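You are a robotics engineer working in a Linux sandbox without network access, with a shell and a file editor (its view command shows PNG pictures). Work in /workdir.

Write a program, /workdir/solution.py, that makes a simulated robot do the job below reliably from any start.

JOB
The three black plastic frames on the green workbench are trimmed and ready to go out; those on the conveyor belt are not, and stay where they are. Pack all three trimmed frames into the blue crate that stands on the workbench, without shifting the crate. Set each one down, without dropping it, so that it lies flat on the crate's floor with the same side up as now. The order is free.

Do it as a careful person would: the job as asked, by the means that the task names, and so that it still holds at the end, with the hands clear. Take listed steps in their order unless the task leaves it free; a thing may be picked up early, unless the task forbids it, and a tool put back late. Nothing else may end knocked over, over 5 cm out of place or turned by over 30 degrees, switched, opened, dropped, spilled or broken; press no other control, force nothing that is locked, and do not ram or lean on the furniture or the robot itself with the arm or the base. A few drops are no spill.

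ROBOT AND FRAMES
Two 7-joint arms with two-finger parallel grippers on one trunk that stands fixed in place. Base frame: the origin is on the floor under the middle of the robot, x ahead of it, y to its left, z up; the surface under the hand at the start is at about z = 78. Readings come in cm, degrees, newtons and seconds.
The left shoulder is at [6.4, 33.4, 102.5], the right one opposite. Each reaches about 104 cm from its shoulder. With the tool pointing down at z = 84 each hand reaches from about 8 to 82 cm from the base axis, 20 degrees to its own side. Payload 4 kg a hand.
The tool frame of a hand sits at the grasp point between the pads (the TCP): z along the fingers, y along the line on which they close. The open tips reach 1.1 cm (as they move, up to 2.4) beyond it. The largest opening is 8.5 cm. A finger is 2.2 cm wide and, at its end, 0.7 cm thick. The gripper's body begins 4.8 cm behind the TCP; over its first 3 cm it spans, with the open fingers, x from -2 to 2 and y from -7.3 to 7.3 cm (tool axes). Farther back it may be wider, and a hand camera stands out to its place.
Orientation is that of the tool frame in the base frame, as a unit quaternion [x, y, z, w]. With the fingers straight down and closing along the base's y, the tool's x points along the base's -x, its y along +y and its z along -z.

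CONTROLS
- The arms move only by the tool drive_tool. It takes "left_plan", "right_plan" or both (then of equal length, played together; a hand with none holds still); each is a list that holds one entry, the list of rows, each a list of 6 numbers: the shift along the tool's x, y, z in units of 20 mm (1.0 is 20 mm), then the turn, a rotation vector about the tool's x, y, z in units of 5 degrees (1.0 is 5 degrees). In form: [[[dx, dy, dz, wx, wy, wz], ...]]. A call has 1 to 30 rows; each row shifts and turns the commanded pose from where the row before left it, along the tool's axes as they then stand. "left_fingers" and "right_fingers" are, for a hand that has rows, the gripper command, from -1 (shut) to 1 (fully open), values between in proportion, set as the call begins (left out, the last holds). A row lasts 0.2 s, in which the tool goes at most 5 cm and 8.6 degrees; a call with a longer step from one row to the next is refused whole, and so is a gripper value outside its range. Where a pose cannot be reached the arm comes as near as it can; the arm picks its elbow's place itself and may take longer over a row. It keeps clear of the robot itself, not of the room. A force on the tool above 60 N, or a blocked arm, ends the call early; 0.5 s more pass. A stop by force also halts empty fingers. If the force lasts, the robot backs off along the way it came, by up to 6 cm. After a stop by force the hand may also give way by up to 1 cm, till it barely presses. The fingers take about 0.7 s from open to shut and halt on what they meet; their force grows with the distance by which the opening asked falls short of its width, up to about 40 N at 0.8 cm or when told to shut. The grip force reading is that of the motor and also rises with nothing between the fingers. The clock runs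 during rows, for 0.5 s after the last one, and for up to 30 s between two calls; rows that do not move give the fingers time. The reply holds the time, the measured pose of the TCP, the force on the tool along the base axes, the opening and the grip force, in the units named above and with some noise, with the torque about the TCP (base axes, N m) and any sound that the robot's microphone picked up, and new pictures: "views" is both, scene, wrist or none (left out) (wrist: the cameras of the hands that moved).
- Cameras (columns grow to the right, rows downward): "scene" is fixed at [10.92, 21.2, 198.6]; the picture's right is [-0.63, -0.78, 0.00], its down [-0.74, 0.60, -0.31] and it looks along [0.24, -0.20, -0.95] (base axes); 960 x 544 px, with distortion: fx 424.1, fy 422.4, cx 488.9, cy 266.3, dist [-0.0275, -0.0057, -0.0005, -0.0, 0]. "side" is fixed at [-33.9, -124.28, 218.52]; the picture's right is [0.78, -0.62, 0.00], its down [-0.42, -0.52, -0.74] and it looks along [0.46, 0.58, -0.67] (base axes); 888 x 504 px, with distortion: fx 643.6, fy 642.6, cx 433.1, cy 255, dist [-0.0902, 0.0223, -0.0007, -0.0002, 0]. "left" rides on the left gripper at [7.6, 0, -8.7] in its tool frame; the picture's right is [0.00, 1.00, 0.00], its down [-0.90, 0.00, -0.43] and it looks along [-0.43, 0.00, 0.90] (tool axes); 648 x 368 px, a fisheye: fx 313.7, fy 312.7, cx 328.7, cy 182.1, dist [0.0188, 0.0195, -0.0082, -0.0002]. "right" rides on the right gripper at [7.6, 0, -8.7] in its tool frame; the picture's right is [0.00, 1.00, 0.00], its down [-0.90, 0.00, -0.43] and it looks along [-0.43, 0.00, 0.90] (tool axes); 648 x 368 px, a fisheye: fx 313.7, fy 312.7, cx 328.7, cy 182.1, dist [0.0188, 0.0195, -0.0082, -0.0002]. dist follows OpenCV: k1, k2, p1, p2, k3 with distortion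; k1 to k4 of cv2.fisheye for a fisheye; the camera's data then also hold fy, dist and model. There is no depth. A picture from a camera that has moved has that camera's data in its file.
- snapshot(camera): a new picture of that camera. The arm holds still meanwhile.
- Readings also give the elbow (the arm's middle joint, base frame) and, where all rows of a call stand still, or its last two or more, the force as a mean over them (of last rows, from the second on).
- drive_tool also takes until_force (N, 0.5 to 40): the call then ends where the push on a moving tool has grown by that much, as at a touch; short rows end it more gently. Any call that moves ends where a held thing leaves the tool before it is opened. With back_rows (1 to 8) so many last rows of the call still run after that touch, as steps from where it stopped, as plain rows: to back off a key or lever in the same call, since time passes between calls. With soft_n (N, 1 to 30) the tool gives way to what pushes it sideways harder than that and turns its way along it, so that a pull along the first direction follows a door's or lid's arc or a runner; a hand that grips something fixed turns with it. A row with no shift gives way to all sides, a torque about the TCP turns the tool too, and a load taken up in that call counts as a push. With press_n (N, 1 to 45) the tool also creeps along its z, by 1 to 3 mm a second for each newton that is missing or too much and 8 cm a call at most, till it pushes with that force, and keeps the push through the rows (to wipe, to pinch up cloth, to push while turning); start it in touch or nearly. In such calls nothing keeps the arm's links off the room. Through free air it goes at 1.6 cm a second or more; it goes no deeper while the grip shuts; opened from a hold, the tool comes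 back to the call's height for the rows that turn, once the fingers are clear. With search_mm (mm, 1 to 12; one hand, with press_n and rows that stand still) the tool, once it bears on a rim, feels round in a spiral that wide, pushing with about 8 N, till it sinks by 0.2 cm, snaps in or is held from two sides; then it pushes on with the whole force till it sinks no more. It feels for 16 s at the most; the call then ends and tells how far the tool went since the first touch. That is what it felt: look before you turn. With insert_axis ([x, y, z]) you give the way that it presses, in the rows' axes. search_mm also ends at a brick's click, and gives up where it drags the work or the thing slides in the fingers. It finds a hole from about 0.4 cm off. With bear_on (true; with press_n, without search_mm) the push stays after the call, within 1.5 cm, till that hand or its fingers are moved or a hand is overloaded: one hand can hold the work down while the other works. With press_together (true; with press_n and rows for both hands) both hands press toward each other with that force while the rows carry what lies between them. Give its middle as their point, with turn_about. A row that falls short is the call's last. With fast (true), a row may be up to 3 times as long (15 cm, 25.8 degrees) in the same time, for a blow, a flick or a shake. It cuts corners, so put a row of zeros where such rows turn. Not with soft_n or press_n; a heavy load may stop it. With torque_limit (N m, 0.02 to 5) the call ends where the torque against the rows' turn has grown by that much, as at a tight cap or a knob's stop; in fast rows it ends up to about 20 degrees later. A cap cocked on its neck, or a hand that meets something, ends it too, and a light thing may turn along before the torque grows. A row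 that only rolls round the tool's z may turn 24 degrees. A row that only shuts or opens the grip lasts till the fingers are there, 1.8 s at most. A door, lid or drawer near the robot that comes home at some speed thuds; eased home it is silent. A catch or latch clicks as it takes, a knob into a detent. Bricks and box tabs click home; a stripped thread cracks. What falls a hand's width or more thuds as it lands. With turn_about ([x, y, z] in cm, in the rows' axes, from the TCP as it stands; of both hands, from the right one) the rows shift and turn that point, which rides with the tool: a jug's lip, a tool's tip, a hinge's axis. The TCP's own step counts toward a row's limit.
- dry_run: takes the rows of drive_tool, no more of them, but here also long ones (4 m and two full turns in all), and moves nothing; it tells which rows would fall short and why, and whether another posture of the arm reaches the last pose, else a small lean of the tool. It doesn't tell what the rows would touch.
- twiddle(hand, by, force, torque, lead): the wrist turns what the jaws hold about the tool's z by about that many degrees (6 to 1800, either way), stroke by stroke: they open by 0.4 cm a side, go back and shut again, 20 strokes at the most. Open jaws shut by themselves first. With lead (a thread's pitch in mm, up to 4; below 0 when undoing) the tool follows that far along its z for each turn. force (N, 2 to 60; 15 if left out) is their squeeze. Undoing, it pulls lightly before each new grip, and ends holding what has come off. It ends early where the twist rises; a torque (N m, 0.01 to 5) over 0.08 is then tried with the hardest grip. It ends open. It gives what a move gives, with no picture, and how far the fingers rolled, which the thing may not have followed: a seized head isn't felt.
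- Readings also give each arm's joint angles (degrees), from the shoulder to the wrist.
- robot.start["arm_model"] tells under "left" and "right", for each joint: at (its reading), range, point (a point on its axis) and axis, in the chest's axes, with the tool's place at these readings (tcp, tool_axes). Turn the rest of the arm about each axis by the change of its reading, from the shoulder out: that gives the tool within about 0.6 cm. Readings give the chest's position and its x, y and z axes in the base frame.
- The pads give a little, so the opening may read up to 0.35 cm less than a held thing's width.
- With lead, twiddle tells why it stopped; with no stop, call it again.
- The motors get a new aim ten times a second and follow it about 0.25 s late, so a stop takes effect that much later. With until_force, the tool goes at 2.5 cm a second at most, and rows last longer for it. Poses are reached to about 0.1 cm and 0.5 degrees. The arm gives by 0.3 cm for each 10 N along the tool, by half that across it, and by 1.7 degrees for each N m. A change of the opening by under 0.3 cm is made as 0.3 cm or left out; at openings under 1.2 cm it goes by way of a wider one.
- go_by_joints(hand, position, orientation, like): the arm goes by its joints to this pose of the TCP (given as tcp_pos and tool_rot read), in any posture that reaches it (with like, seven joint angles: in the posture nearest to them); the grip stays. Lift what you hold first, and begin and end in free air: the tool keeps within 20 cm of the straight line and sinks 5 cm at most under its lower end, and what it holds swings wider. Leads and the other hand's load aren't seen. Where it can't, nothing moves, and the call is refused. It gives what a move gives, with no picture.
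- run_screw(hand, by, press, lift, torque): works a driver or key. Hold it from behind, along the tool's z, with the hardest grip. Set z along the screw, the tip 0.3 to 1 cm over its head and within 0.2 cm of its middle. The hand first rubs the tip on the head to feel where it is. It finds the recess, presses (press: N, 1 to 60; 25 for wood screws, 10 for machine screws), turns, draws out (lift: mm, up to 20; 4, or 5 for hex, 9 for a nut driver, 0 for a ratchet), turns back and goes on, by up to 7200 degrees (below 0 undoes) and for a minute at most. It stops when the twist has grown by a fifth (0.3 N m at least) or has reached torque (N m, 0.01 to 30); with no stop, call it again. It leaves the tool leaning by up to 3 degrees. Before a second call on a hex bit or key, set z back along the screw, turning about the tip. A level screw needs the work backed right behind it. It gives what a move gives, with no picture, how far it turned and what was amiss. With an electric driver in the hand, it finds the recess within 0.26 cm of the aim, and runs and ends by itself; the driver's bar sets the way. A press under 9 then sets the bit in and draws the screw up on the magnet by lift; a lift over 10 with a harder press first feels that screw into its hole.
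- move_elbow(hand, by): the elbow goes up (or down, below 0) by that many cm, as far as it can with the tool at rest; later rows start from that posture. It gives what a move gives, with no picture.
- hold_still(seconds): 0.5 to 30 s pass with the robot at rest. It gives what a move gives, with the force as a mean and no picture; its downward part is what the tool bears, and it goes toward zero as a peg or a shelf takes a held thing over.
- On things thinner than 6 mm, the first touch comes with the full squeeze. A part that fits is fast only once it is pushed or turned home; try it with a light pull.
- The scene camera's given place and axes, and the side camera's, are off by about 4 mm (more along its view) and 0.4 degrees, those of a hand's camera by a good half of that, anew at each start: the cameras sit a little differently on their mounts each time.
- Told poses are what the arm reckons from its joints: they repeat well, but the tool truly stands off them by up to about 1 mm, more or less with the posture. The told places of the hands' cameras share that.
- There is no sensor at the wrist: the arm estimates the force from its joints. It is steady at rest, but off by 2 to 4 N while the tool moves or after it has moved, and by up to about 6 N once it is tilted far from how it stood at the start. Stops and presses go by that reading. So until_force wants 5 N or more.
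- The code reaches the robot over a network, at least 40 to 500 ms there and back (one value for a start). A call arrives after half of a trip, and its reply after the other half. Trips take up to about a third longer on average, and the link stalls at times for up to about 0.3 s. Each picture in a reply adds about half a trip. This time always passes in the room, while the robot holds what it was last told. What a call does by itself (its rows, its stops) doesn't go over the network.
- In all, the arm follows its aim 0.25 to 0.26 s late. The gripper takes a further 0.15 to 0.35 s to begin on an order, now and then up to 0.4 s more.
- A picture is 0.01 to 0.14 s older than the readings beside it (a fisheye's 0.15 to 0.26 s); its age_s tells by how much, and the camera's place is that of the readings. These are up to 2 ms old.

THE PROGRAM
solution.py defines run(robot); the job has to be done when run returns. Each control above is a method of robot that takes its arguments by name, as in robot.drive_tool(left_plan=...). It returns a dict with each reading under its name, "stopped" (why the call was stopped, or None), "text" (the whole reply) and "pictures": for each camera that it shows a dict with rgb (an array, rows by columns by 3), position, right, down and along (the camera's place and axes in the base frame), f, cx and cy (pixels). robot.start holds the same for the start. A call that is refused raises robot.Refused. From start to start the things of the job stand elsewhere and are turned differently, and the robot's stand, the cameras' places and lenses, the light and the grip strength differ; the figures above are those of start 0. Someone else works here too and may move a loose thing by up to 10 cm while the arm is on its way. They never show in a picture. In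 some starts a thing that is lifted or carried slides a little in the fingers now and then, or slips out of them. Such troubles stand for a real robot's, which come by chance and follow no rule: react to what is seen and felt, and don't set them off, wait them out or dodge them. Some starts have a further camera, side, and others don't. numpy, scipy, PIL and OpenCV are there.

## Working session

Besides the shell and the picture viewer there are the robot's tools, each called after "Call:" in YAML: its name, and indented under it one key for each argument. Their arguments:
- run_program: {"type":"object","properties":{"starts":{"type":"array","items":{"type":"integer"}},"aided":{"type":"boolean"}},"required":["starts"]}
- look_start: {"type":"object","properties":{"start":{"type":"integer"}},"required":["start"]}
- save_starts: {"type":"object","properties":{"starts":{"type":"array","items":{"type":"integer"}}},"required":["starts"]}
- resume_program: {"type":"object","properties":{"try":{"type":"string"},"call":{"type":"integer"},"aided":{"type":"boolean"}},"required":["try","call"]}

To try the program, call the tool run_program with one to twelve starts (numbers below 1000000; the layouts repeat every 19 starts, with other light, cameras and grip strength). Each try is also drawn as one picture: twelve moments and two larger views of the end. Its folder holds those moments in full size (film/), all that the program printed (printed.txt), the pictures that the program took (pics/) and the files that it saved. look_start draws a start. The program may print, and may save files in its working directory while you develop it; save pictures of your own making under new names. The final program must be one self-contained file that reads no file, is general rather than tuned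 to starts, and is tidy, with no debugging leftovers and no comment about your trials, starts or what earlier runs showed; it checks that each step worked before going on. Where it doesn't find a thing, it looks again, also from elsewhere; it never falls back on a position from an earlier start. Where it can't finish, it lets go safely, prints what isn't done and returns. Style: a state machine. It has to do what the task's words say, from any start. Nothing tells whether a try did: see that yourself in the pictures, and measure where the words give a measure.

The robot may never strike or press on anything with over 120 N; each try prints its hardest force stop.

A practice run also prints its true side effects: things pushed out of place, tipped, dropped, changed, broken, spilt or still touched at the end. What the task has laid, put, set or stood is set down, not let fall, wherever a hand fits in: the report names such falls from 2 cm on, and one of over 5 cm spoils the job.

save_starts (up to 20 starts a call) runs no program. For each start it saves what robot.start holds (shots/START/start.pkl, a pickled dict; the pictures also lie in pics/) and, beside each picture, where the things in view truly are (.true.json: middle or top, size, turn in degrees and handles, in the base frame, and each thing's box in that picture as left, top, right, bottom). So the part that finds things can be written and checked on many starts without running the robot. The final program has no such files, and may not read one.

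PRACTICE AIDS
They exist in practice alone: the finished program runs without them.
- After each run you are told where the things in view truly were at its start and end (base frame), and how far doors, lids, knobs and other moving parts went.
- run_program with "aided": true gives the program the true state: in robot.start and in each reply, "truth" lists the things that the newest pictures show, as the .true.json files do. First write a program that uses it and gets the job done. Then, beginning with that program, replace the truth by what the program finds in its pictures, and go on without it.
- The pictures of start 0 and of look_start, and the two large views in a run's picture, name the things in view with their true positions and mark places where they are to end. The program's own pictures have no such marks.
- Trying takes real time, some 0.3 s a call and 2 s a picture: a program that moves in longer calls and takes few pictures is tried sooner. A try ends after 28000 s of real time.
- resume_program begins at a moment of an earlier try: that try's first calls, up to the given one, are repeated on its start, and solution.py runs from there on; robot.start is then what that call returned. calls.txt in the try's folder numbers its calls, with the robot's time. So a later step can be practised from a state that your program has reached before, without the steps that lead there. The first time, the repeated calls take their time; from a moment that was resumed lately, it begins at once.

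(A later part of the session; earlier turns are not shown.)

```bash
cd /workdir && cat src/c_job.py; cat dev/hook.py dev/build.sh; cat dev/common.py dev/show.py; ls dev runs
```

```text
# ---------------------------------------------------------------- the job

FRAME_COUNT = 3
GRIP_HEIGHT = 3.25                          # of the TCP over a frame's underside
GRIPS = [(along, turn) for along in (0.3, 1.8, -1.2) for turn in (0.0, 180.0)]
PLACES = [np.array([-4.0, y, CRATE_FLOOR]) for y in (-16.5, 0.0, 16.5)]     # in the crate's axes
LOOKOUTS = [                                # bearing, radius and height, for each round of search
    [(23.0, 35.0, HOME_Z), (14.0, 57.0, TRAVEL_Z + 1.0)],
    [(-15.0, 48.0, HOME_Z), (5.0, 30.0, HOME_Z), (45.0, 45.0, HOME_Z), (30.0, 57.0, TRAVEL_Z)],
    [(-35.0, 35.0, HOME_Z), (0.0, 57.0, TRAVEL_Z), (20.0, 45.0, TRAVEL_Z), (60.0, 35.0, HOME_Z)],
]
MOST_FAILURES = 5                           # for each frame
MOST_STEPS = 300


class State(enum.Enum):
    UNFOLD = enum.auto()
    SURVEY = enum.auto()
    CHOOSE = enum.auto()
    CALIBRATE = enum.auto()
    HOVER = enum.auto()
    ALIGN = enum.auto()
    GRIP = enum.auto()
    LIFT = enum.auto()
    CARRY = enum.auto()
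    LOWER = enum.auto()
    RELEASE = enum.auto()
    BACK_OFF = enum.auto()
    PUT_BACK = enum.auto()
    INSPECT = enum.auto()
    DONE = enum.auto()


@dataclasses.dataclass(eq=False)
class Frame:
    pose: np.ndarray
    packed: bool = False
    failures: int = 0
    bad_grips: list = dataclasses.field(default_factory=list)


def wall_clearance(crate, hand):
    """How far a hand that comes straight down to a pose stays from the crate's walls."""
    points = apply(relative(crate, hand), HAND.edge_samples[:, 0])
    flat = np.abs(points[points[:, 2] < CRATE_HEIGHT + 1.0, :2])
    return np.maximum((flat - CRATE_OUTER).max(1), (CRATE_INNER - flat).min(1)).min()


def overlap(a, b):
    """Whether frames at two poses would come within half a cm of each other."""
    points = apply(relative(a, b), FRAME.edge_samples[:, 0])[:, :2]
    low, high = FRAME.low.min(0)[:2] - 0.5, FRAME.high.max(0)[:2] + 0.5
    return bool(((points > low) & (points < high)).all(1).any())


class Job:
    """The state machine. Each state is a method that returns the next state."""

    def __init__(self, robot):
        self.robot = robot
        self.arms = [Arm(robot, "left"), Arm(robot, "right")]
        self.crate = None
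        self.scene_shift = np.zeros(3)      # makes the scene camera agree with the hands'
        self.frames = []
        self.rounds = 0                     # of search, since the last frame was packed
        self.arm = None                     # the rest describes the transfer under way
        self.frame = None
        self.grip_choice = None
        self.place = None
        self.held = None                    # the frame's pose in the hand's axes

    def run(self):
        state = State.UNFOLD
        try:
            for _ in range(MOST_STEPS):
                state = getattr(self, state.name.lower())()
                if state is State.DONE:
                    break
        except self.robot.Refused as refusal:
            print(f"The robot refused a call: {refusal}")
        self.finish()

    # What is known of the bench.

    def hiders(self):
        return [(CRATE_WALLS, self.crate)] if self.crate is not None else []

    def scene_view(self):
        return View(self.robot.snapshot(camera="scene")["pictures"]["scene"], self.scene_shift)

    def note_frames(self, view):
        """Update the known frames from a view, and add new ones; returns those that it shows."""
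        view.hiders += self.hiders()
        shown = []
        for fit in find_frames(view, self.crate):
            frame = min(self.frames, key=lambda known: apart(known.pose, fit.pose), default=None)
            if frame is None or apart(frame.pose, fit.pose) > 12.0:
                frame = Frame(fit.pose)
                self.frames.append(frame)
            frame.pose = fit.pose
            shown.append(frame)
        return shown

    def note_crate(self, crate):
        """Take on a new pose of the crate; what lies in it has gone along."""
        for frame in self.frames:
            if in_crate(self.crate, frame.pose):
                frame.pose = crate @ relative(self.crate, frame.pose)
        self.crate = crate

    def see_frame(self):
        """Find the chosen frame anew with the hand's camera."""
        pose = locate_frame(self.arm.look(self.hiders()), self.crate, self.frame.pose)
        if pose is not None:
            self.frame.pose = pose
        return pose is not None

    def see_held(self):
        """Check that the frame is still in the fingers, and measure how it sits there."""
        view = self.arm.look()
        held = locate_held(view, self.arm.pose, self.held) if self.arm.holding else None
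        if held is not None:
            self.held = held
        return held is not None

    def failed(self, why):
        print(f"{self.arm.name} hand: {why}")
        self.frame.failures += 1
        return State.BACK_OFF if self.held is None or not self.arm.holding else State.PUT_BACK

    # Planning.

    def grip_pose(self, arm, frame, choice):
        along, turn = choice
        return arm.leaned(frame.pose @ make_pose([along, 0.0, GRIP_HEIGHT], turn))

    def grip_cost(self, arm, frame, choice):
        hand = self.grip_pose(arm, frame, choice)
        clearance, twist = wall_clearance(self.crate, hand), abs(arm.twist(hand))
        lean = tilt_of(relative(frame.pose, hand))
        if clearance < -0.5 or twist > 160.0 or lean > 12.0 or arm.side * hand[1, 3] < -25.0:
            return np.inf
        return (twist / 90.0 + 3.0 * max(2.0 - clearance, 0.0) + abs(choice[0] - GRIPS[0][0])
                + lean / 2.0 + apart(hand, make_pose(arm.shoulder)) / 10.0
                + 5.0 * frame.bad_grips.count(choice))

    def resting_pose(self, arm, place, turn):
        """How a frame is to lie at a place of the crate, held with the camera facing away."""
        poses = [self.crate @ make_pose(place, way - turn) @ make_pose(-FRAME_CENTRE)
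                 for way in (0.0, 180.0)]
        return min(poses, key=lambda pose: abs(arm.twist(pose @ make_pose(yaw=turn))))

    def free_place(self, arm, frame, turn):
        """The arm fills its share of the crate from the far end, so as not to pass over frames."""
        others = [other for other in self.frames if other is not frame]
        free = []
        for place in PLACES:
            pose = self.resting_pose(arm, place, turn)
            if (not any(overlap(pose, other.pose) for other in others)
                    and not arm.lacking(pose @ make_pose([0.0, 0.0, GRIP_HEIGHT])).any()):
                free.append((-arm.side * pose[1, 3], place))
        free.sort(key=lambda entry: entry[0])
        waiting = sum(not other.packed and arm.side * relative(self.crate, other.pose)[1, 3] > 0
                      for other in others)
        return free[min(waiting, len(free) - 1)][1] if free else None

    def plan(self, frame):
        """Choose the arm, the grip and the place for a frame; False if there are none."""
        options = [(self.grip_cost(arm, frame, choice), arm, choice)
                   for arm in self.arms for choice in GRIPS]
        for cost, arm, choice in sorted(options, key=lambda option: option[0]):
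            place = self.free_place(arm, frame, choice[1]) if np.isfinite(cost) else None
            if place is not None:
                if self.arm not in (None, arm):
                    self.arm.go_home()
                self.arm, self.frame, self.grip_choice, self.place = arm, frame, choice, place
                return True
        return False

    @property
    def target(self):
        """The hand's pose for gripping the frame, or, once it is held, for setting it down."""
        if self.held is None:
            return self.grip_pose(self.arm, self.frame, self.grip_choice)
        rest = self.resting_pose(self.arm, self.place, self.grip_choice[1])
        return rest @ np.linalg.inv(self.held)

    def above_target(self, height):
        return make_pose([0.0, 0.0, height]) @ self.target

    # The states.

    def unfold(self):
        """Bring the hands to their own sides of the bench."""
        if all(arm.unfold() for arm in self.arms):
            return State.SURVEY
        print("The arms do not get to their home poses.")
        return State.DONE

    def survey(self):
        """Look over the bench for the crate and the frames, from new places in each round."""
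        if self.rounds == len(LOOKOUTS):
            return State.DONE if self.crate is None else State.INSPECT
        views = []
        for arm in self.arms:
            arm.go_home()
        for arm in self.arms:
            for lookout in LOOKOUTS[self.rounds]:
                arm.move(arm.outward(*lookout))
                views.append(arm.look())
            arm.go_home()
        self.rounds += 1
        scene = self.scene_view()
        rough = find_crate([scene])
        crate = find_crate(views) if rough is None else fit_crate(views, rough)
        if crate is None and rough is None:
            return State.SURVEY
        self.note_crate(rough if crate is None else crate)
        if rough is not None:
            scene.eye = scene.eye + (self.crate - rough)[:3, 3]
            self.scene_shift = self.scene_shift + (self.crate - rough)[:3, 3]
        for view in (scene, *views):
            self.note_frames(view)
        return State.CHOOSE

    def choose(self):
        """Take on the next frame: first any that lies in the crate without having been set down."""
        waiting = [frame for frame in self.frames
                   if not frame.packed and frame.failures < MOST_FAILURES]
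        waiting.sort(key=lambda frame: (not in_crate(self.crate, frame.pose), frame is not self.frame,
                                        frame.pose[1, 3] > 0, frame.pose[0, 3]))
        if sum(frame.packed for frame in self.frames) >= FRAME_COUNT:
            return State.INSPECT
        if any(self.plan(frame) for frame in waiting):
            return State.CALIBRATE if self.arm.camera_shift is None else State.HOVER
        return State.SURVEY

    def calibrate(self):
        """Measure where the hand's camera truly sits, from the finger pads against the crate."""
        arm = self.arm
        place = apply(self.crate, [2.0, arm.side * 12.0, TRAVEL_Z - BENCH_Z])
        arm.move(make_pose(place))
        shifts = []
        for width in (WIDE, NARROW):
            arm.set_opening(width)
            view = arm.look()
            view.hiders = []
            fit = Fit([view], pad_shape(arm.opening), "grey", arm.pose, (0.3, 0.4, 0.3, 0, 0, 0), 0.8)
            if fit.support > 0.4:
                shifts.append(-relative(arm.pose, fit.pose)[:3, 3])
        arm.camera_shift = np.mean(shifts, 0) if shifts else np.zeros(3)
        return State.HOVER

    def hover(self):
        """Go above the frame and look whether it is still there."""
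        before = self.frame.pose
        if not self.arm.move(at_height(self.target, TRAVEL_Z)):
            return self.failed("the way to the frame is not free")
        if not self.see_frame():
            print(f"{self.arm.name} hand: the frame is not where it was seen")
            self.frames.remove(self.frame)
            self.note_frames(self.scene_view())
            return State.CHOOSE
        return State.ALIGN if alike(before, self.frame.pose, 2.5, 8.0) else State.CHOOSE

    def align(self):
        """Come down to just over the frame, and correct until the fingers stand over its rib."""
        arm = self.arm
        arm.set_opening(NARROW)
        if not (arm.move(at_height(self.target, TRAVEL_Z))
                and arm.move(at_height(self.target, BENCH_Z + CRATE_HEIGHT - 3.0))
                and arm.feel(self.above_target(6.0))):
            self.frame.bad_grips.append(self.grip_choice)
            return self.failed("something is in the way beside the frame")
        first = self.frame.pose
        for _ in range(4):
            if not self.see_frame() or not alike(first, self.frame.pose, 1.5, 6.0):
                return self.failed("the frame has moved")
            if alike(arm.pose, self.above_target(6.0), 0.2, 1.5):
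                break
            arm.move(self.above_target(6.0), step=1.0)
        return State.GRIP

    def grip(self):
        """Lower the fingers on both sides of the rib, see that they are there, and shut them."""
        arm, before = self.arm, self.frame.pose
        arrived = arm.feel(self.target)
        if not self.see_frame() or not alike(before, self.frame.pose, 0.8, 4.0):
            return self.failed("the frame has moved")
        if not arrived and arm.pose[2, 3] > self.target[2, 3] + 0.4:
            self.frame.bad_grips.append(self.grip_choice)
            return self.failed("the fingers do not get down beside the rib")
        arm.set_opening(0.0)
        if not arm.holding:
            self.frame.bad_grips.append(self.grip_choice)
            return self.failed("the fingers did not close on the rib")
        along, turn = self.grip_choice
        self.held = np.linalg.inv(make_pose([along, 0.0, GRIP_HEIGHT], turn))
        return State.LIFT

    def lift(self):
        """Lift the frame a little, check the hold, and lift it clear of the crate's rim."""
        arm = self.arm
        if not (arm.move(make_pose([0.0, 0.0, 5.0]) @ arm.pose, step=1.5) and self.see_held()):
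            return self.failed("the frame did not come up in the fingers")
        if not (arm.rise() and arm.holding):
            return self.failed("the frame did not come all the way up")
        return State.CARRY

    def carry(self):
        """Carry the frame over its place, and check that the crate is still beneath it."""
        if not (self.arm.move(at_height(self.target, TRAVEL_Z), step=3.0) and self.see_held()):
            return self.failed("the frame did not arrive over the crate")
        scene = self.scene_view()
        crate = fit_crate([scene], self.crate)
        if crate is None:
            crate = find_crate([scene])
        if crate is not None and not alike(crate, self.crate, 1.2, 3.0):
            print("The crate has been moved.")
            self.note_crate(crate)
            return State.CARRY
        return State.LOWER

    def lower(self):
        """Lower the frame, level, until it is felt and seen to rest on the crate's floor."""
        arm = self.arm
        if not (arm.move(at_height(self.target, TRAVEL_Z), step=3.0)
                and arm.move(at_height(self.target, BENCH_Z + CRATE_HEIGHT - 3.0), step=3.0)):
            return self.failed("the frame did not get into the crate")
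        for _ in range(3):
            if not (arm.move(self.above_target(5.0), step=3.0) and self.see_held()
                    and arm.move(self.above_target(5.0), step=1.0)):
                break
            arm.feel(self.above_target(-1.0))
            if not self.see_held():
                break
            if lies_flat(self.crate, arm.pose @ self.held):
                return State.RELEASE
        return self.failed("the frame did not come to rest on the crate's floor")

    def release(self):
        """Let go, draw the fingers out, and see that the frame lies flat in the crate."""
        arm, frame = self.arm, self.frame
        frame.pose = self.resting_pose(arm, self.place, self.grip_choice[1])
        self.let_go()
        if not (self.see_frame() and in_crate(self.crate, frame.pose)):
            return self.failed("the frame is not seen lying flat after letting go")
        frame.packed = True
        self.rounds = min(self.rounds, 1)
        arm.rise()
        return State.CHOOSE

    def let_go(self):
        self.arm.set_opening(NARROW)
        self.held = None
        self.arm.move(self.arm.pose @ make_pose([0.0, 0.0, 7.0]), step=1.5)

    def back_off(self):
        """Draw the empty hand up, and look for the frame again."""
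        self.let_go()
        self.arm.rise()
        last = self.frame.pose
        if self.frame not in self.note_frames(self.arm.look()):
            self.frames.remove(self.frame)
            self.note_frames(self.scene_view())
        return State.CHOOSE

    def put_back(self):
        """Set the held frame down where it was picked up."""
        arm = self.arm
        origin = self.frame.pose @ np.linalg.inv(self.held)
        if apart(arm.pose, origin) > 2.0:
            arm.rise()
            arm.move(at_height(origin, TRAVEL_Z), step=3.0)
        arm.feel(make_pose([0.0, 0.0, -1.0]) @ origin)
        return State.BACK_OFF

    def inspect(self):
        """Look into the crate: every packed frame has to lie there still."""
        arm = self.arm or self.arms[0]
        arm.rise()
        arm.move(make_pose(apply(self.crate, [-4.0, arm.side * 2.0, HOME_Z - 3.0 - BENCH_Z])))
        shown = self.note_frames(arm.look())
        missing = [frame for frame in self.frames if frame.packed and frame not in shown]
        for frame in missing:
            arm.move(at_height(make_pose(frame.pose[:3, 3]), TRAVEL_Z))
            if frame not in self.note_frames(arm.look()):
                self.frames.remove(frame)
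                return State.CHOOSE
        return State.DONE

    def finish(self):
        """Leave the hands empty and clear, and say what is not done."""
        try:
            if self.held is not None and self.arm.holding:
                self.put_back()
                self.let_go()
            for arm in self.arms:
                arm.go_home()
        except self.robot.Refused as refusal:
            print(f"The hands could not be cleared: {refusal}")
        packed = sum(frame.packed for frame in self.frames)
        if self.crate is None:
            print("Not done: the crate was not found, and no frame is packed.")
        elif packed < FRAME_COUNT:
            print(f"Not done: only {packed} of the {FRAME_COUNT} frames are set down in the crate.")
        else:
            print(f"All {FRAME_COUNT} frames lie flat in the crate.")


def run(robot):
    Job(robot).run()


# ---- development trace
import pickle as _pickle
_log = []
def _say(*a): print(*a, file=open('detail.txt', 'a'))
class _Proxy:
    def __init__(s, r): s._r = r; s.start = r.start; s.Refused = r.Refused; s.truth = None; s.t = 0; s.state = ''
    def __getattr__(s, n):
        f = getattr(s._r, n)
        def call(**k):
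            r = f(**k); s.t = r.get('time_s', s.t)
            if r.get('pictures'):
                s.truth = r.get('truth')
                for c, p in r['pictures'].items():
                    _log.append(dict(tag=s.state, cam=c, pic=p, truth=r.get('truth'), read={a: b for a, b in r.items() if a not in ('pictures', 'truth')}))
            extra = [l for l in r['text'].split('\n') if not l.startswith(('left_', 'right_', 'time_s', 'chest')) and 'joints allow' not in l and 'changed by as much' not in l]
            if n != 'snapshot' and (r['stopped'] or (extra and not r.get('pictures'))):
                h = 'left' if 'left_plan' in k or k.get('hand') == 'left' else 'right'
                _say('   !', s.t, r['stopped'], [e[:150] for e in extra if e != r['stopped']][:3], r[h+'_tcp_pos'], r[h+'_finger_gap'])
            return r
        return call
def _p(T): return None if T is None else [round(float(v), 2) for v in (*T[:3, 3], yaw_of(T), *lean_of(T))]
def _wrapstate(name):
    f = getattr(Job, name)
    def g(self):
        self.robot.state = name; r = f(self); out = [self.robot.t, name, '->', r.name, '#%d' % len(_log)]
        if name == 'survey': out += [_p(self.crate), self.scene_shift.round(1), [_p(x.pose)[:4] for x in self.frames]]
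        elif name == 'choose' and self.arm: out += [self.arm.name, self.grip_choice, self.place]
        elif name == 'calibrate': out += [self.arm.camera_shift.round(2)]
        elif self.held is not None: out += ['held', _p(self.held), self.arm.opening, self.arm.reading('gripper_force')]
        elif self.frame is not None:
            out += [_p(self.frame.pose)]
            tr = [make_pose([*t['centre'][:2], t['centre'][2]-1.8], t['yaw']) @ make_pose([0.7, 0.73, 0]) for t in self.robot.truth or [] if t['name'] == 'plastic frame']
            if tr: out += ['err', _p(relative(min(tr, key=lambda T: apart(T, self.frame.pose)), self.frame.pose))[:4]]
        _say(*out); return r
    setattr(Job, name, g)
for _s in State:
    if _s is not State.DONE: _wrapstate(_s.name.lower())
def run(robot):
    try: Job(_Proxy(robot)).run()
    finally: _pickle.dump(_log, open('log.pkl', 'wb'))
#!/bin/bash
cd /workdir; cat src/a_vision.py src/b_arm.py src/c_job.py > solution.py
[ "$1" = dev ] && cat dev/hook.py >> solution.py
python -c "import ast;ast.parse(open('/workdir/solution.py').read())" && wc -l solution.py
import sys, pickle, glob, numpy as np, cv2
def load_src(*names):
    g = {}
    exec(compile(''.join(open(f'/workdir/src/{n}.py').read() for n in names), 'src', 'exec'), g)
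    return g
LUT = (255*(np.arange(256)/255)**0.6).astype(np.uint8)
def hand_pose(G, read, h):
    T = np.eye(4); T[:3, :3] = G['Rotation'].from_quat(read[h+'_tool_rot']).as_matrix(); T[:3, 3] = read[h+'_tcp_pos']
    return T @ G['TOOL_IN_HAND']
def true_frames(G, truth):
    return [G['make_pose']([*t['centre'][:2], t['centre'][2]-1.8], t['yaw']) @ G['make_pose']([0.7, 0.73, 0]) for t in truth if t['name'] == 'plastic frame']
def draw(G, view, items, k=2, hiders=False):
    im = LUT[cv2.resize(np.ascontiguousarray(view.picture['rgb'][..., ::-1]), None, fx=k, fy=k, interpolation=cv2.INTER_CUBIC)]
    for shape, pose, col in items:
        p, _, o = shape.outline(G['apply'](np.linalg.inv(pose), view.eye))
        P = G['apply'](pose, p); ok = view.shows(P)
        for (u, v), s in zip(view.project(P)[0], ok):
            if abs(u) < 3000 and abs(v) < 3000: cv2.circle(im, (int(((u+.5)*k-.5)*16), int(((v+.5)*k-.5)*16)), 16, col if s else (0, 255, 255), -1, cv2.LINE_AA, 4)
    return im
from common import *
G = load_src('a_vision'); globals().update(G)
run=sys.argv[1]; idx=[int(a) for a in sys.argv[2:]]
L = pickle.load(open(f'/workdir/runs/{run}/log.pkl', 'rb')); ims=[]
for i in idx:
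    l=L[i]; r=l['read']; h=l['cam']
    if h!='scene':
        H=hand_pose(G,r,h); print(i,l['tag'],h,r['time_s'],r[h+'_tcp_pos'],round(yaw_of(H),1),lean_of(H).round(1),r[h+'_finger_gap'],r[h+'_wrist_force'],r[h+'_joint angles'],r[h+'_elbow'])
    im=cv2.resize(LUT[np.ascontiguousarray(l['pic']['rgb'][...,::-1])],(648,368),interpolation=cv2.INTER_AREA)
    ims.append(cv2.putText(im,f"{i} {l['tag']}",(5,20),0,.7,(0,255,255),2))
while len(ims)%3: ims.append(ims[0]*0)
cv2.imwrite('m1.png',np.vstack([np.hstack(ims[i:i+3]) for i in range(0,len(ims),3)]))
dev:
aided1.py
build.sh
bundle.py
cal0.pkl
cam.py
common.py
d0.npy
explore1.py
explore2.py
explore3.py
explore4.py
explore5.py
hook.py
lib.py
m1.png
m2.png
m3.png
m4.py
mounts.pkl
r0.png
scenes_a.png
scenes_b.png
scenes_c.png
show.py
sweep.py
t1.py
t10.py
t11.py
t12.py
t13.py
t2.py
t3.py
t4.py
t5.py
t6.py
t7.py
t8.py
t9.py

runs:
002_start0
003_start0
004_start0
005_start0
006_start0
007_start0
007_start6
008_start0
008_start6
009_start1
009_start10
009_start11
009_start2
009_start3
009_start4
009_start5
009_start7
009_start8
009_start9
010_start0
010_start1
011_start12
011_start13
011_start14
011_start15
011_start16
011_start17
011_start18
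011_start19
011_start20
011_start21
011_start22
011_start23
012_start101
012_start102
012_start103
012_start104
012_start105
012_start106
012_start107
012_start108
012_start109
012_start110
012_start111
012_start112
```

View /workdir/start0/pics/000_side.png

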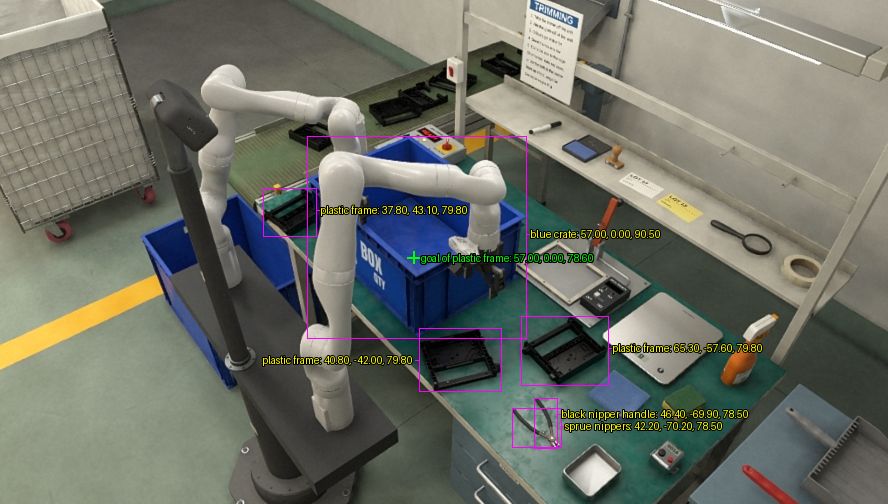

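```bash
cd /workdir && cat runs/012_start101/detail.txt; cat runs/012_start101/printed.txt; echo; cat runs/012_start103/detail.txt; cat dev/t12.py dev/t13.py; nproc
```

```text
26.0 unfold -> SURVEY #0
47.1 survey -> CHOOSE #5 [50.24, -5.21, 78.0, -0.4, 0.0, 0.0] [0. 0. 0.] [[43.53, 42.78, 78.0, -92.85], [38.81, -49.55, 78.0, 94.99], [63.91, -45.95, 78.0, 14.02]]
47.1 choose -> CALIBRATE #5 right (0.3, 180.0) [-4.   0.   0.6]
66.0 calibrate -> HOVER #7 [ 0.18 -0.23 -0.08]
71.0 hover -> ALIGN #8 [38.85, -49.98, 78.0, 94.79, 0.0, 0.0]
82.6 align -> GRIP #9 [38.78, -49.87, 78.0, 94.62, 0.0, 0.0]
89.3 grip -> LIFT #10 held [0.3, 0.0, -3.25, -180.0, 0.0, 0.0] 1.22 29.7
95.4 lift -> CARRY #11 held [0.26, 0.0, -3.26, -180.0, -0.0, -0.25] 1.22 29.8
100.7 carry -> LOWER #13 held [0.32, 0.0, -3.23, -180.0, -0.0, -0.25] 1.22 29.6
   ! 110.7 stopped in row 6 (right hand): the arm was blocked; the commanded pose is now the measured one ['the right wrist leant on something, up to 132 N', 'hardest press of base, trunk or arm so far: 68 N', 'stops so far: 1'] [46.06, -5.39, 88.58] 1.22
110.7 lower -> PUT_BACK #14 held [-0.56, -0.0, -3.21, 180.0, 0.0, -35.61] 1.22 29.5
   ! 113.4 None ['the right wrist leant on something, up to 6 N', 'hardest press of base, trunk or arm so far: 68 N', 'stops so far: 1'] [45.8, -5.36, 111.21] 1.22
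   ! 117.7 None ['hardest press of base, trunk or arm so far: 68 N', 'stops so far: 1'] [38.54, -48.47, 111.17] 1.22
   ! 124.5 None ['hardest press of base, trunk or arm so far: 68 N', 'stops so far: 1'] [38.51, -48.35, 96.48] 1.22
   ! 129.3 stopped in row 20 (right hand): the arm was blocked; the commanded pose is now the measured one ['the right wrist leant on something, up to 43 N', 'hardest press of base, trunk or arm so far: 68 N', 'stops so far: 2'] [38.54, -48.69, 87.82] 1.22
129.3 put_back -> BACK_OFF #14 held [-0.56, -0.0, -3.21, 180.0, 0.0, -35.61] 1.22 29.7
   ! 130.8 None ['the right wrist leant on something, up to 9 N', 'hardest press of base, trunk or arm so far: 68 N', 'stops so far: 2'] [38.67, -48.64, 87.87] 2.3
   ! 132.9 None ['the right wrist leant on something, up to 5 N', 'hardest press of base, trunk or arm so far: 68 N', 'stops so far: 2'] [38.28, -44.6, 93.61] 2.3
   ! 135.2 None ['hardest press of base, trunk or arm so far: 68 N', 'stops so far: 2'] [38.3, -44.49, 111.0] 2.3
136.2 back_off -> CHOOSE #15 [38.98, -50.04, 78.0, 93.29, 0.0, 0.0]
136.2 choose -> HOVER #15 right (0.3, 180.0) [-4.   0.   0.6]
   ! 140.0 None ['hardest press of base, trunk or arm so far: 68 N', 'stops so far: 2'] [39.01, -49.74, 111.01] 2.3
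141.1 hover -> ALIGN #16 [39.0, -50.19, 78.0, 93.29, 0.0, 0.0]
   ! 142.4 None ['hardest press of base, trunk or arm so far: 68 N', 'stops so far: 2'] [38.96, -49.74, 111.01] 2.3
   ! 143.7 None ['hardest press of base, trunk or arm so far: 68 N', 'stops so far: 2'] [38.95, -49.86, 111.0] 2.3
   ! 145.3 None ['hardest press of base, trunk or arm so far: 68 N', 'stops so far: 2'] [38.99, -49.95, 100.0] 2.3
   ! 151.6 None ['hardest press of base, trunk or arm so far: 68 N', 'stops so far: 2'] [38.99, -49.97, 87.22] 2.3
   ! 154.2 None ['hardest press of base, trunk or arm so far: 68 N', 'stops so far: 2'] [38.91, -49.8, 87.26] 2.3
155.2 align -> GRIP #18 [38.92, -50.08, 78.0, 93.09, 0.0, 0.0]
   ! 159.2 None ['hardest press of base, trunk or arm so far: 68 N', 'stops so far: 2'] [38.9, -49.8, 81.3] 2.3
   ! 161.9 None ['hardest press of base, trunk or arm so far: 68 N', 'stops so far: 2'] [38.89, -49.78, 81.31] 1.22
161.9 grip -> LIFT #19 held [0.3, 0.0, -3.25, -180.0, 0.0, 0.0] 1.22 29.8
   ! 163.8 None ['hardest press of base, trunk or arm so far: 68 N', 'stops so far: 2'] [38.93, -49.79, 86.28] 1.22
   ! 168.0 None ['hardest press of base, trunk or arm so far: 68 N', 'stops so far: 2'] [38.74, -49.7, 111.08] 1.22
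168.0 lift -> CARRY #20 held [0.34, 0.0, -3.36, -180.0, 0.0, -0.23] 1.22 30.2
   ! 172.1 None ['hardest press of base, trunk or arm so far: 68 N', 'stops so far: 2'] [45.84, -5.91, 110.85] 1.22
173.2 carry -> CARRY #22 held [0.19, 0.0, -3.41, -180.0, 0.0, -0.21] 1.22 29.9
   ! 175.3 None ['hardest press of base, trunk or arm so far: 68 N', 'stops so far: 2'] [46.36, -7.24, 111.05] 1.22
176.4 carry -> LOWER #24 held [0.16, 0.0, -3.44, -180.0, -0.0, -0.12] 1.22 29.5
   ! 178.5 None ['hardest press of base, trunk or arm so far: 68 N', 'stops so far: 2'] [46.46, -7.18, 110.98] 1.22
   ! 180.4 None ['hardest press of base, trunk or arm so far: 68 N', 'stops so far: 2'] [46.41, -7.03, 100.0] 1.22
   ! 182.4 None ['hardest press of base, trunk or arm so far: 68 N', 'stops so far: 2'] [46.42, -7.28, 87.03] 1.22
   ! 185.0 None ['hardest press of base, trunk or arm so far: 68 N', 'stops so far: 2'] [46.37, -7.17, 86.94] 1.22
   ! 188.7 stopped in row 14 (right hand): the force on the tool changed by as much as was asked; the commanded pose now lies on the row's line, as far along as the tool got ['hardest press of base, trunk or arm so far: 68 N', 'stops so far: 2'] [46.37, -7.13, 81.9] 1.22
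189.7 lower -> RELEASE #26 held [0.18, 0.0, -3.3, -180.0, 0.0, -0.37] 1.22 29.6
   ! 191.5 None ['hardest press of base, trunk or arm so far: 68 N', 'stops so far: 2'] [46.37, -7.13, 81.91] 2.3
   ! 193.5 None ['hardest press of base, trunk or arm so far: 68 N', 'stops so far: 2'] [46.2, -7.18, 88.92] 2.3
   ! 197.5 None ['hardest press of base, trunk or arm so far: 68 N', 'stops so far: 2'] [46.19, -7.11, 110.98] 2.3
197.5 release -> CHOOSE #27 [46.66, -7.07, 78.6, 175.95, 0.0, 0.0]
197.5 choose -> HOVER #27 right (0.3, 0.0) [ -4.  -16.5   0.6]
   ! 200.9 None ['hardest press of base, trunk or arm so far: 68 N', 'stops so far: 2'] [63.89, -46.21, 111.09] 2.3
202.0 hover -> ALIGN #28 [64.07, -46.21, 78.0, 13.86, 0.0, 0.0]
   ! 203.3 None ['hardest press of base, trunk or arm so far: 68 N', 'stops so far: 2'] [63.9, -46.2, 111.1] 2.3
   ! 204.6 None ['hardest press of base, trunk or arm so far: 68 N', 'stops so far: 2'] [63.92, -46.06, 111.01] 2.3
   ! 206.3 None ['hardest press of base, trunk or arm so far: 68 N', 'stops so far: 2'] [64.41, -46.1, 99.99] 2.3
   ! 212.6 None ['hardest press of base, trunk or arm so far: 68 N', 'stops so far: 2'] [64.37, -46.15, 87.23] 2.3
213.6 align -> GRIP #29 [63.94, -46.27, 78.0, 13.63, 0.0, 0.0]
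   ! 217.6 None ['hardest press of base, trunk or arm so far: 68 N', 'stops so far: 2'] [64.2, -46.21, 81.26] 2.3
   ! 220.5 None ['hardest press of base, trunk or arm so far: 68 N', 'stops so far: 2'] [64.21, -46.2, 81.28] 1.22
220.5 grip -> LIFT #30 held [-0.3, 0.0, -3.25, 0.0, 0.0, 0.0] 1.22 29.4
   ! 222.4 None ['hardest press of base, trunk or arm so far: 68 N', 'stops so far: 2'] [64.19, -46.21, 86.3] 1.22
   ! 226.6 None ['hardest press of base, trunk or arm so far: 68 N', 'stops so far: 2'] [63.71, -46.15, 111.03] 1.22
226.6 lift -> CARRY #31 held [-0.26, 0.0, -3.39, 0.0, 0.0, -0.18] 1.22 29.8
   ! 229.7 None ['hardest press of base, trunk or arm so far: 68 N', 'stops so far: 2'] [45.75, -22.01, 110.97] 1.22
230.8 carry -> LOWER #33 held [-0.34, 0.0, -3.44, 0.0, 0.0, -0.68] 1.22 29.5
   ! 232.9 None ['hardest press of base, trunk or arm so far: 68 N', 'stops so far: 2'] [45.88, -22.09, 110.95] 1.22
   ! 234.8 None ['hardest press of base, trunk or arm so far: 68 N', 'stops so far: 2'] [45.97, -22.14, 99.98] 1.22
   ! 236.9 None ['hardest press of base, trunk or arm so far: 68 N', 'stops so far: 2'] [45.9, -22.11, 87.08] 1.22
   ! 239.4 None ['hardest press of base, trunk or arm so far: 68 N', 'stops so far: 2'] [45.9, -22.1, 86.95] 1.22
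   ! 242.9 stopped in row 13 (right hand): the force on the tool changed by as much as was asked; the commanded pose now lies on the row's line, as far along as the tool got ['hardest press of base, trunk or arm so far: 68 N', 'stops so far: 2'] [45.99, -22.11, 81.9] 1.22
244.0 lower -> RELEASE #35 held [-0.35, 0.0, -3.45, 0.0, 0.0, -0.22] 1.22 29.9
   ! 245.7 None ['hardest press of base, trunk or arm so far: 68 N', 'stops so far: 2'] [46.02, -22.11, 81.9] 2.3
   ! 247.8 None ['hardest press of base, trunk or arm so far: 68 N', 'stops so far: 2'] [46.09, -22.1, 88.94] 2.3
   ! 251.8 None ['hardest press of base, trunk or arm so far: 68 N', 'stops so far: 2'] [46.09, -22.15, 110.96] 2.3
251.8 release -> CHOOSE #36 [45.77, -22.07, 78.6, -4.09, 0.0, 0.0]
   ! 254.4 None ['hardest press of base, trunk or arm so far: 68 N', 'stops so far: 2'] [38.39, -47.12, 117.99] 2.3
254.4 choose -> CALIBRATE #36 left (0.3, 180.0) [-4.  16.5  0.6]
   ! 257.9 None ['hardest press of base, trunk or arm so far: 68 N', 'stops so far: 2'] [53.52, 4.97, 110.92] 8.51
   ! 259.0 None ['hardest press of base, trunk or arm so far: 68 N', 'stops so far: 2'] [53.48, 5.04, 110.94] 8.51
   ! 262.1 None ['hardest press of base, trunk or arm so far: 68 N', 'stops so far: 2'] [53.49, 5.04, 110.93] 2.3
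263.2 calibrate -> HOVER #38 [ 0.11 -0.16  0.17]
   ! 267.2 None ['hardest press of base, trunk or arm so far: 68 N', 'stops so far: 2'] [43.49, 42.53, 111.1] 2.3
268.3 hover -> ALIGN #39 [43.36, 42.72, 78.0, -92.82, 0.0, 0.0]
   ! 269.6 None ['hardest press of base, trunk or arm so far: 68 N', 'stops so far: 2'] [43.51, 42.49, 111.1] 2.3
   ! 270.9 None ['hardest press of base, trunk or arm so far: 68 N', 'stops so far: 2'] [43.39, 42.43, 111.0] 2.3
   ! 272.6 None ['hardest press of base, trunk or arm so far: 68 N', 'stops so far: 2'] [43.32, 42.45, 99.98] 2.3
   ! 278.9 None ['hardest press of base, trunk or arm so far: 68 N', 'stops so far: 2'] [43.27, 42.44, 87.25] 2.3
   ! 281.4 None ['hardest press of base, trunk or arm so far: 68 N', 'stops so far: 2'] [43.46, 42.31, 87.29] 2.3
282.5 align -> GRIP #41 [43.46, 42.58, 78.0, -92.74, 0.0, 0.0]
   ! 286.4 None ['hardest press of base, trunk or arm so far: 68 N', 'stops so far: 2'] [43.39, 42.31, 81.25] 2.3
   ! 289.4 None ['hardest press of base, trunk or arm so far: 68 N', 'stops so far: 2'] [43.39, 42.31, 81.27] 1.22
289.4 grip -> LIFT #42 held [0.3, 0.0, -3.25, -180.0, 0.0, 0.0] 1.22 29.6
   ! 291.3 None ['hardest press of base, trunk or arm so far: 68 N', 'stops so far: 2'] [43.46, 42.36, 86.31] 1.22
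   ! 295.5 None ['hardest press of base, trunk or arm so far: 68 N', 'stops so far: 2'] [43.39, 42.21, 111.08] 1.22
295.5 lift -> CARRY #43 held [0.44, 0.0, -3.32, -180.0, -0.0, 0.11] 1.22 29.4
   ! 299.4 None ['hardest press of base, trunk or arm so far: 68 N', 'stops so far: 2'] [47.47, 9.34, 110.72] 1.22
300.4 carry -> LOWER #45 held [0.41, 0.0, -3.37, -180.0, 0.0, -1.28] 1.22 30.2
   ! 302.6 None ['hardest press of base, trunk or arm so far: 68 N', 'stops so far: 2'] [47.3, 9.29, 111.02] 1.22
   ! 304.4 None ['hardest press of base, trunk or arm so far: 68 N', 'stops so far: 2'] [47.29, 9.39, 99.9] 1.22
   ! 306.5 None ['hardest press of base, trunk or arm so far: 68 N', 'stops so far: 2'] [47.17, 9.32, 87.07] 1.22
   ! 309.1 None ['hardest press of base, trunk or arm so far: 68 N', 'stops so far: 2'] [47.27, 9.24, 87.01] 1.22
   ! 312.6 stopped in row 13 (left hand): the force on the tool changed by as much as was asked; the commanded pose now lies on the row's line, as far along as the tool got ['hardest press of base, trunk or arm so far: 68 N', 'stops so far: 2'] [47.3, 9.35, 81.86] 1.22
313.7 lower -> RELEASE #47 held [0.46, 0.0, -3.42, -180.0, -0.0, -0.68] 1.22 29.7
   ! 315.6 None ['hardest press of base, trunk or arm so far: 68 N', 'stops so far: 2'] [47.31, 9.34, 81.86] 2.3
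   ! 317.7 None ['hardest press of base, trunk or arm so far: 68 N', 'stops so far: 2'] [47.25, 9.41, 88.89] 2.3
   ! 321.7 None ['hardest press of base, trunk or arm so far: 68 N', 'stops so far: 2'] [47.28, 9.59, 111.03] 2.3
321.7 release -> CHOOSE #48 [47.63, 9.38, 78.6, 175.91, 0.0, 0.0]
321.7 choose -> INSPECT #48 left (0.3, 180.0) [-4.  16.5  0.6]
   ! 323.7 None ['hardest press of base, trunk or arm so far: 68 N', 'stops so far: 2'] [46.72, -4.44, 115.01] 2.3
324.8 inspect -> DONE #49 [47.65, 9.27, 78.6, 176.29, 0.0, 0.0]
   ! 330.1 None ['hardest press of base, trunk or arm so far: 68 N', 'stops so far: 2'] [38.38, 47.17, 118.18] 2.3
   ! 331.4 None ['hardest press of base, trunk or arm so far: 68 N', 'stops so far: 2'] [38.59, -47.11, 117.96] 2.3
right hand: the frame did not come to rest on the crate's floor
The crate has been moved.
All 3 frames lie flat in the crate.

23.7 unfold -> SURVEY #0
41.3 survey -> CHOOSE #5 [57.04, -4.76, 78.0, -0.04, 0.0, 0.0] [0.1 1.1 0. ] [[65.58, -63.05, 78.0, -100.61], [52.17, 35.72, 78.0, 6.95], [39.1, -45.21, 78.0, 41.41]]
41.3 choose -> CALIBRATE #5 right (0.3, 0.0) [-4.   0.   0.6]
57.2 calibrate -> HOVER #7 [ 0.03 -0.22 -0.12]
60.8 hover -> ALIGN #8 [38.94, -45.33, 78.0, 41.23, 0.0, 0.0]
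71.1 align -> BACK_OFF #9 [38.94, -45.33, 78.0, 41.23, 0.0, 0.0]
78.0 back_off -> CHOOSE #10 [42.73, -50.3, 78.0, 41.79, 0.0, 0.0]
78.0 choose -> HOVER #10 right (0.3, 0.0) [-4.   0.   0.6]
81.6 hover -> ALIGN #11 [42.75, -50.35, 78.0, 41.75, 0.0, 0.0]
91.8 align -> GRIP #12 [42.66, -50.48, 78.0, 41.59, 0.0, 0.0]
97.6 grip -> LIFT #13 held [-0.3, 0.0, -3.25, 0.0, 0.0, 0.0] 1.2 42.5
102.8 lift -> CARRY #14 held [-0.29, 0.0, -3.2, 0.0, 0.0, 0.52] 1.2 42.6
107.7 carry -> LOWER #16 held [-0.28, 0.0, -3.23, 0.0, 0.0, 0.11] 1.2 42.0
   ! 117.6 stopped in row 13 (right hand): the force on the tool changed by as much as was asked; the commanded pose now lies on the row's line, as far along as the tool got [] [53.3, -3.94, 81.8] 1.2
118.5 lower -> RELEASE #18 held [-0.26, 0.0, -3.17, 0.0, 0.0, 0.51] 1.2 41.8
124.9 release -> CHOOSE #19 [53.05, -3.96, 78.6, -0.11, 0.0, 0.0]
124.9 choose -> HOVER #19 right (0.3, 0.0) [ -4.  -16.5   0.6]
129.6 hover -> ALIGN #20 [65.54, -63.62, 78.0, -100.62, 0.0, 0.0]
139.9 align -> GRIP #21 [65.51, -63.56, 78.0, -100.92, 0.0, 0.0]
145.7 grip -> LIFT #22 held [-0.3, 0.0, -3.25, 0.0, 0.0, 0.0] 1.2 41.1
150.9 lift -> CARRY #23 held [-0.2, -0.0, -3.29, 0.0, 0.0, -0.49] 1.2 42.3
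155.5 carry -> LOWER #25 held [-0.19, 0.0, -3.3, 0.0, 0.0, -0.42] 1.2 41.5
   ! 165.6 stopped in row 14 (right hand): the force on the tool changed by as much as was asked; the commanded pose now lies on the row's line, as far along as the tool got [] [53.18, -20.43, 81.87] 1.2
166.4 lower -> RELEASE #27 held [-0.11, 0.0, -3.25, 0.0, 0.0, -0.4] 1.2 41.2
172.8 release -> CHOOSE #28 [52.91, -20.46, 78.6, -0.2, 0.0, 0.0]
175.3 choose -> CALIBRATE #28 left (0.3, 0.0) [-4.  16.5  0.6]
182.4 calibrate -> HOVER #30 [ 0.02 -0.06 -0.18]
185.7 hover -> ALIGN #31 [52.3, 35.55, 78.0, 6.72, 0.0, 0.0]
195.9 align -> GRIP #32 [52.13, 35.53, 78.0, 6.74, 0.0, 0.0]
201.6 grip -> LIFT #33 held [-0.3, 0.0, -3.25, 0.0, 0.0, 0.0] 1.2 41.8
206.7 lift -> CARRY #34 held [-0.21, -0.0, -3.17, 0.0, 0.0, -0.45] 1.2 42.2
209.9 carry -> LOWER #36 held [-0.25, 0.0, -3.17, 0.0, 0.0, -0.18] 1.2 41.8
   ! 219.7 stopped in row 13 (left hand): the force on the tool changed by as much as was asked; the commanded pose now lies on the row's line, as far along as the tool got [] [53.23, 12.55, 81.85] 1.2
220.6 lower -> RELEASE #38 held [-0.24, 0.0, -3.14, 0.0, 0.0, -0.13] 1.2 41.8
227.0 release -> CHOOSE #39 [53.02, 12.56, 78.6, -0.62, 0.0, 0.0]
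227.0 choose -> INSPECT #39 left (0.3, 0.0) [-4.  16.5  0.6]
229.4 inspect -> DONE #40 [53.09, 12.56, 78.6, -0.07, 0.0, 0.0]
from common import *
from multiprocessing import Pool
from collections import defaultdict
G = load_src('a_vision'); globals().update(G)
def mk(l,C=None):
    return View(l['pic'],hiders=([] if l['cam']=='scene' else [(finger_shape(l['read'][l['cam']+'_finger_gap']), hand_pose(G,l['read'],l['cam']))])+([] if C is None else [(CRATE_WALLS,C)]))
def one(run):
    rng=np.random.default_rng(1)
    L = pickle.load(open(run+'/log.pkl', 'rb')); out=[]
    cr = [t for l in L for t in l['truth'] if t['name']=='blue crate'][0]; cr = cr.get('top', cr.get('centre')); C=make_pose([*cr[:2],78])
    hv=[mk(l) for l in L if l['cam']!='scene' and l['tag']=='survey'][:4]
    F=lambda vs,g: Fit(vs, CRATE, "blue", g, (3.0, 3.0, 0.0, 0.0, 0.0, 6.0), 3.0)
    for name,vs in (('crate4',hv),('crateL',hv[:2]),('crateR',hv[2:]),*[('crateS',[mk(l)]) for l in L if l['cam']=='scene']):
        for d in ((0,0),(7,0),(-7,0),(0,7),(0,-7)):
            f=F(vs,C@make_pose([*d,0])); e=apart(f.pose,C)
            if e<1.8 and d==(0,0) or e>2.5: out.append((name,e<1.8,f.plain,f.support,f.shown,e,abs(yaw_of(f.pose))))
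    for l in L:
        if l['cam']=='scene' or l['tag'] not in ('survey','hover','align','grip','release','inspect','back_off'): continue
        v=mk(l,C); H=hand_pose(G,l['read'],l['cam'])
        for T in true_frames(G,l['truth']):
            if l['tag'] not in ('survey','inspect') and apart(T,H)>(3 if H[2,3]<100 else 12): continue
            for d in ((0,0),(3,0),(-4,0),(0,4),(0,-6)):
                f=fit_frame(v,T@make_pose([*d,0])); e=apart(f.pose,T)
                if f.shown>(.7 if H[2,3]>100 else .3) and (e<1 and d==(0,0) or e>1.5): out.append((l['tag'],e<1,f.plain,f.support,f.shown,e,0))
    return out
runs=sorted(glob.glob('/workdir/runs/01[01]_*'))
with Pool(2) as p: R=sum(p.map(one,runs),[])
np.set_printoptions(linewidth=150,suppress=True)
for name in sorted({r[0] for r in R}):
    T=np.array([r[2:] for r in R if r[0]==name and r[1]]); F=np.array([r[2:] for r in R if r[0]==name and not r[1]])
    print(name,len(T),'true plain',np.percentile(T[:,0],[0,5,50]).round(2),'dir',np.percentile(T[:,1],[0,5,50]).round(2),'err',T[:,3:].max(0).round(1),'| false plain',np.percentile(F[:,0],[95,100]).round(2),'dir',np.percentile(F[:,1],[95,100]).round(2))
from common import *
from multiprocessing import Pool
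G = load_src('a_vision'); globals().update(G)
def one(run):
    rng=np.random.default_rng(1)
    L = pickle.load(open(run+'/log.pkl', 'rb')); out=[]
    cr = [t for l in L for t in l['truth'] if t['name']=='blue crate'][0]; cr = cr.get('top', cr.get('centre')); C=make_pose([*cr[:2],78])
    for i,l in enumerate(L):
        if l['tag'] not in ('hover',): continue
        H=hand_pose(G,l['read'],l['cam'])
    for i,l in enumerate(L):
        if l['tag'] not in ('align','grip'): continue
        H=hand_pose(G,l['read'],l['cam'])
        v=View(l['pic'],hiders=[(finger_shape(l['read'][l['cam']+'_finger_gap']), H),(CRATE_WALLS,C)])
        T=min(true_frames(G,l['truth']),key=lambda T:apart(T,H))
        if apart(T,H)>1:
            g=at=make_pose([*H[:2,3],78],yaw_of(H)+180*round(wrap(yaw_of(T)-yaw_of(H))/180)); f=fit_frame(v,g); out.append(('real',round(f.support,2),relative(T,g)[:2,3].round(1).tolist(),run[-7:],i)); continue
        f=fit_frame(v,T); out.append(('true',round(f.support,2),l['tag'],run[-7:],i))
        for k in range(12):
            a=rng.uniform(0,6.28); r=rng.uniform(4,10); g=T@make_pose([r*np.cos(a),r*np.sin(a),0],rng.normal()*2)
            f=fit_frame(v,g)
            out.append(('false',round(f.support,2)*(apart(f.pose,g)<1.5 and f.shown>.3),relative(T,g)[:2,3].round(1).tolist(),l['tag'],round(f.shown,2)))
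    return out
runs=sorted(glob.glob('/workdir/runs/01[01]_*'))
with Pool(2) as p: R=sum(p.map(one,runs),[])
print([r for r in R if r[0]=='real'])
print(sorted([r for r in R if r[0]=='true'])[:8])
F=sorted([r for r in R if r[0]=='false'],key=lambda r:-r[1]); print(len(F),[sum(r[1]>t for r in F) for t in (.4,.5,.6)]); print(F[:12])
2
```

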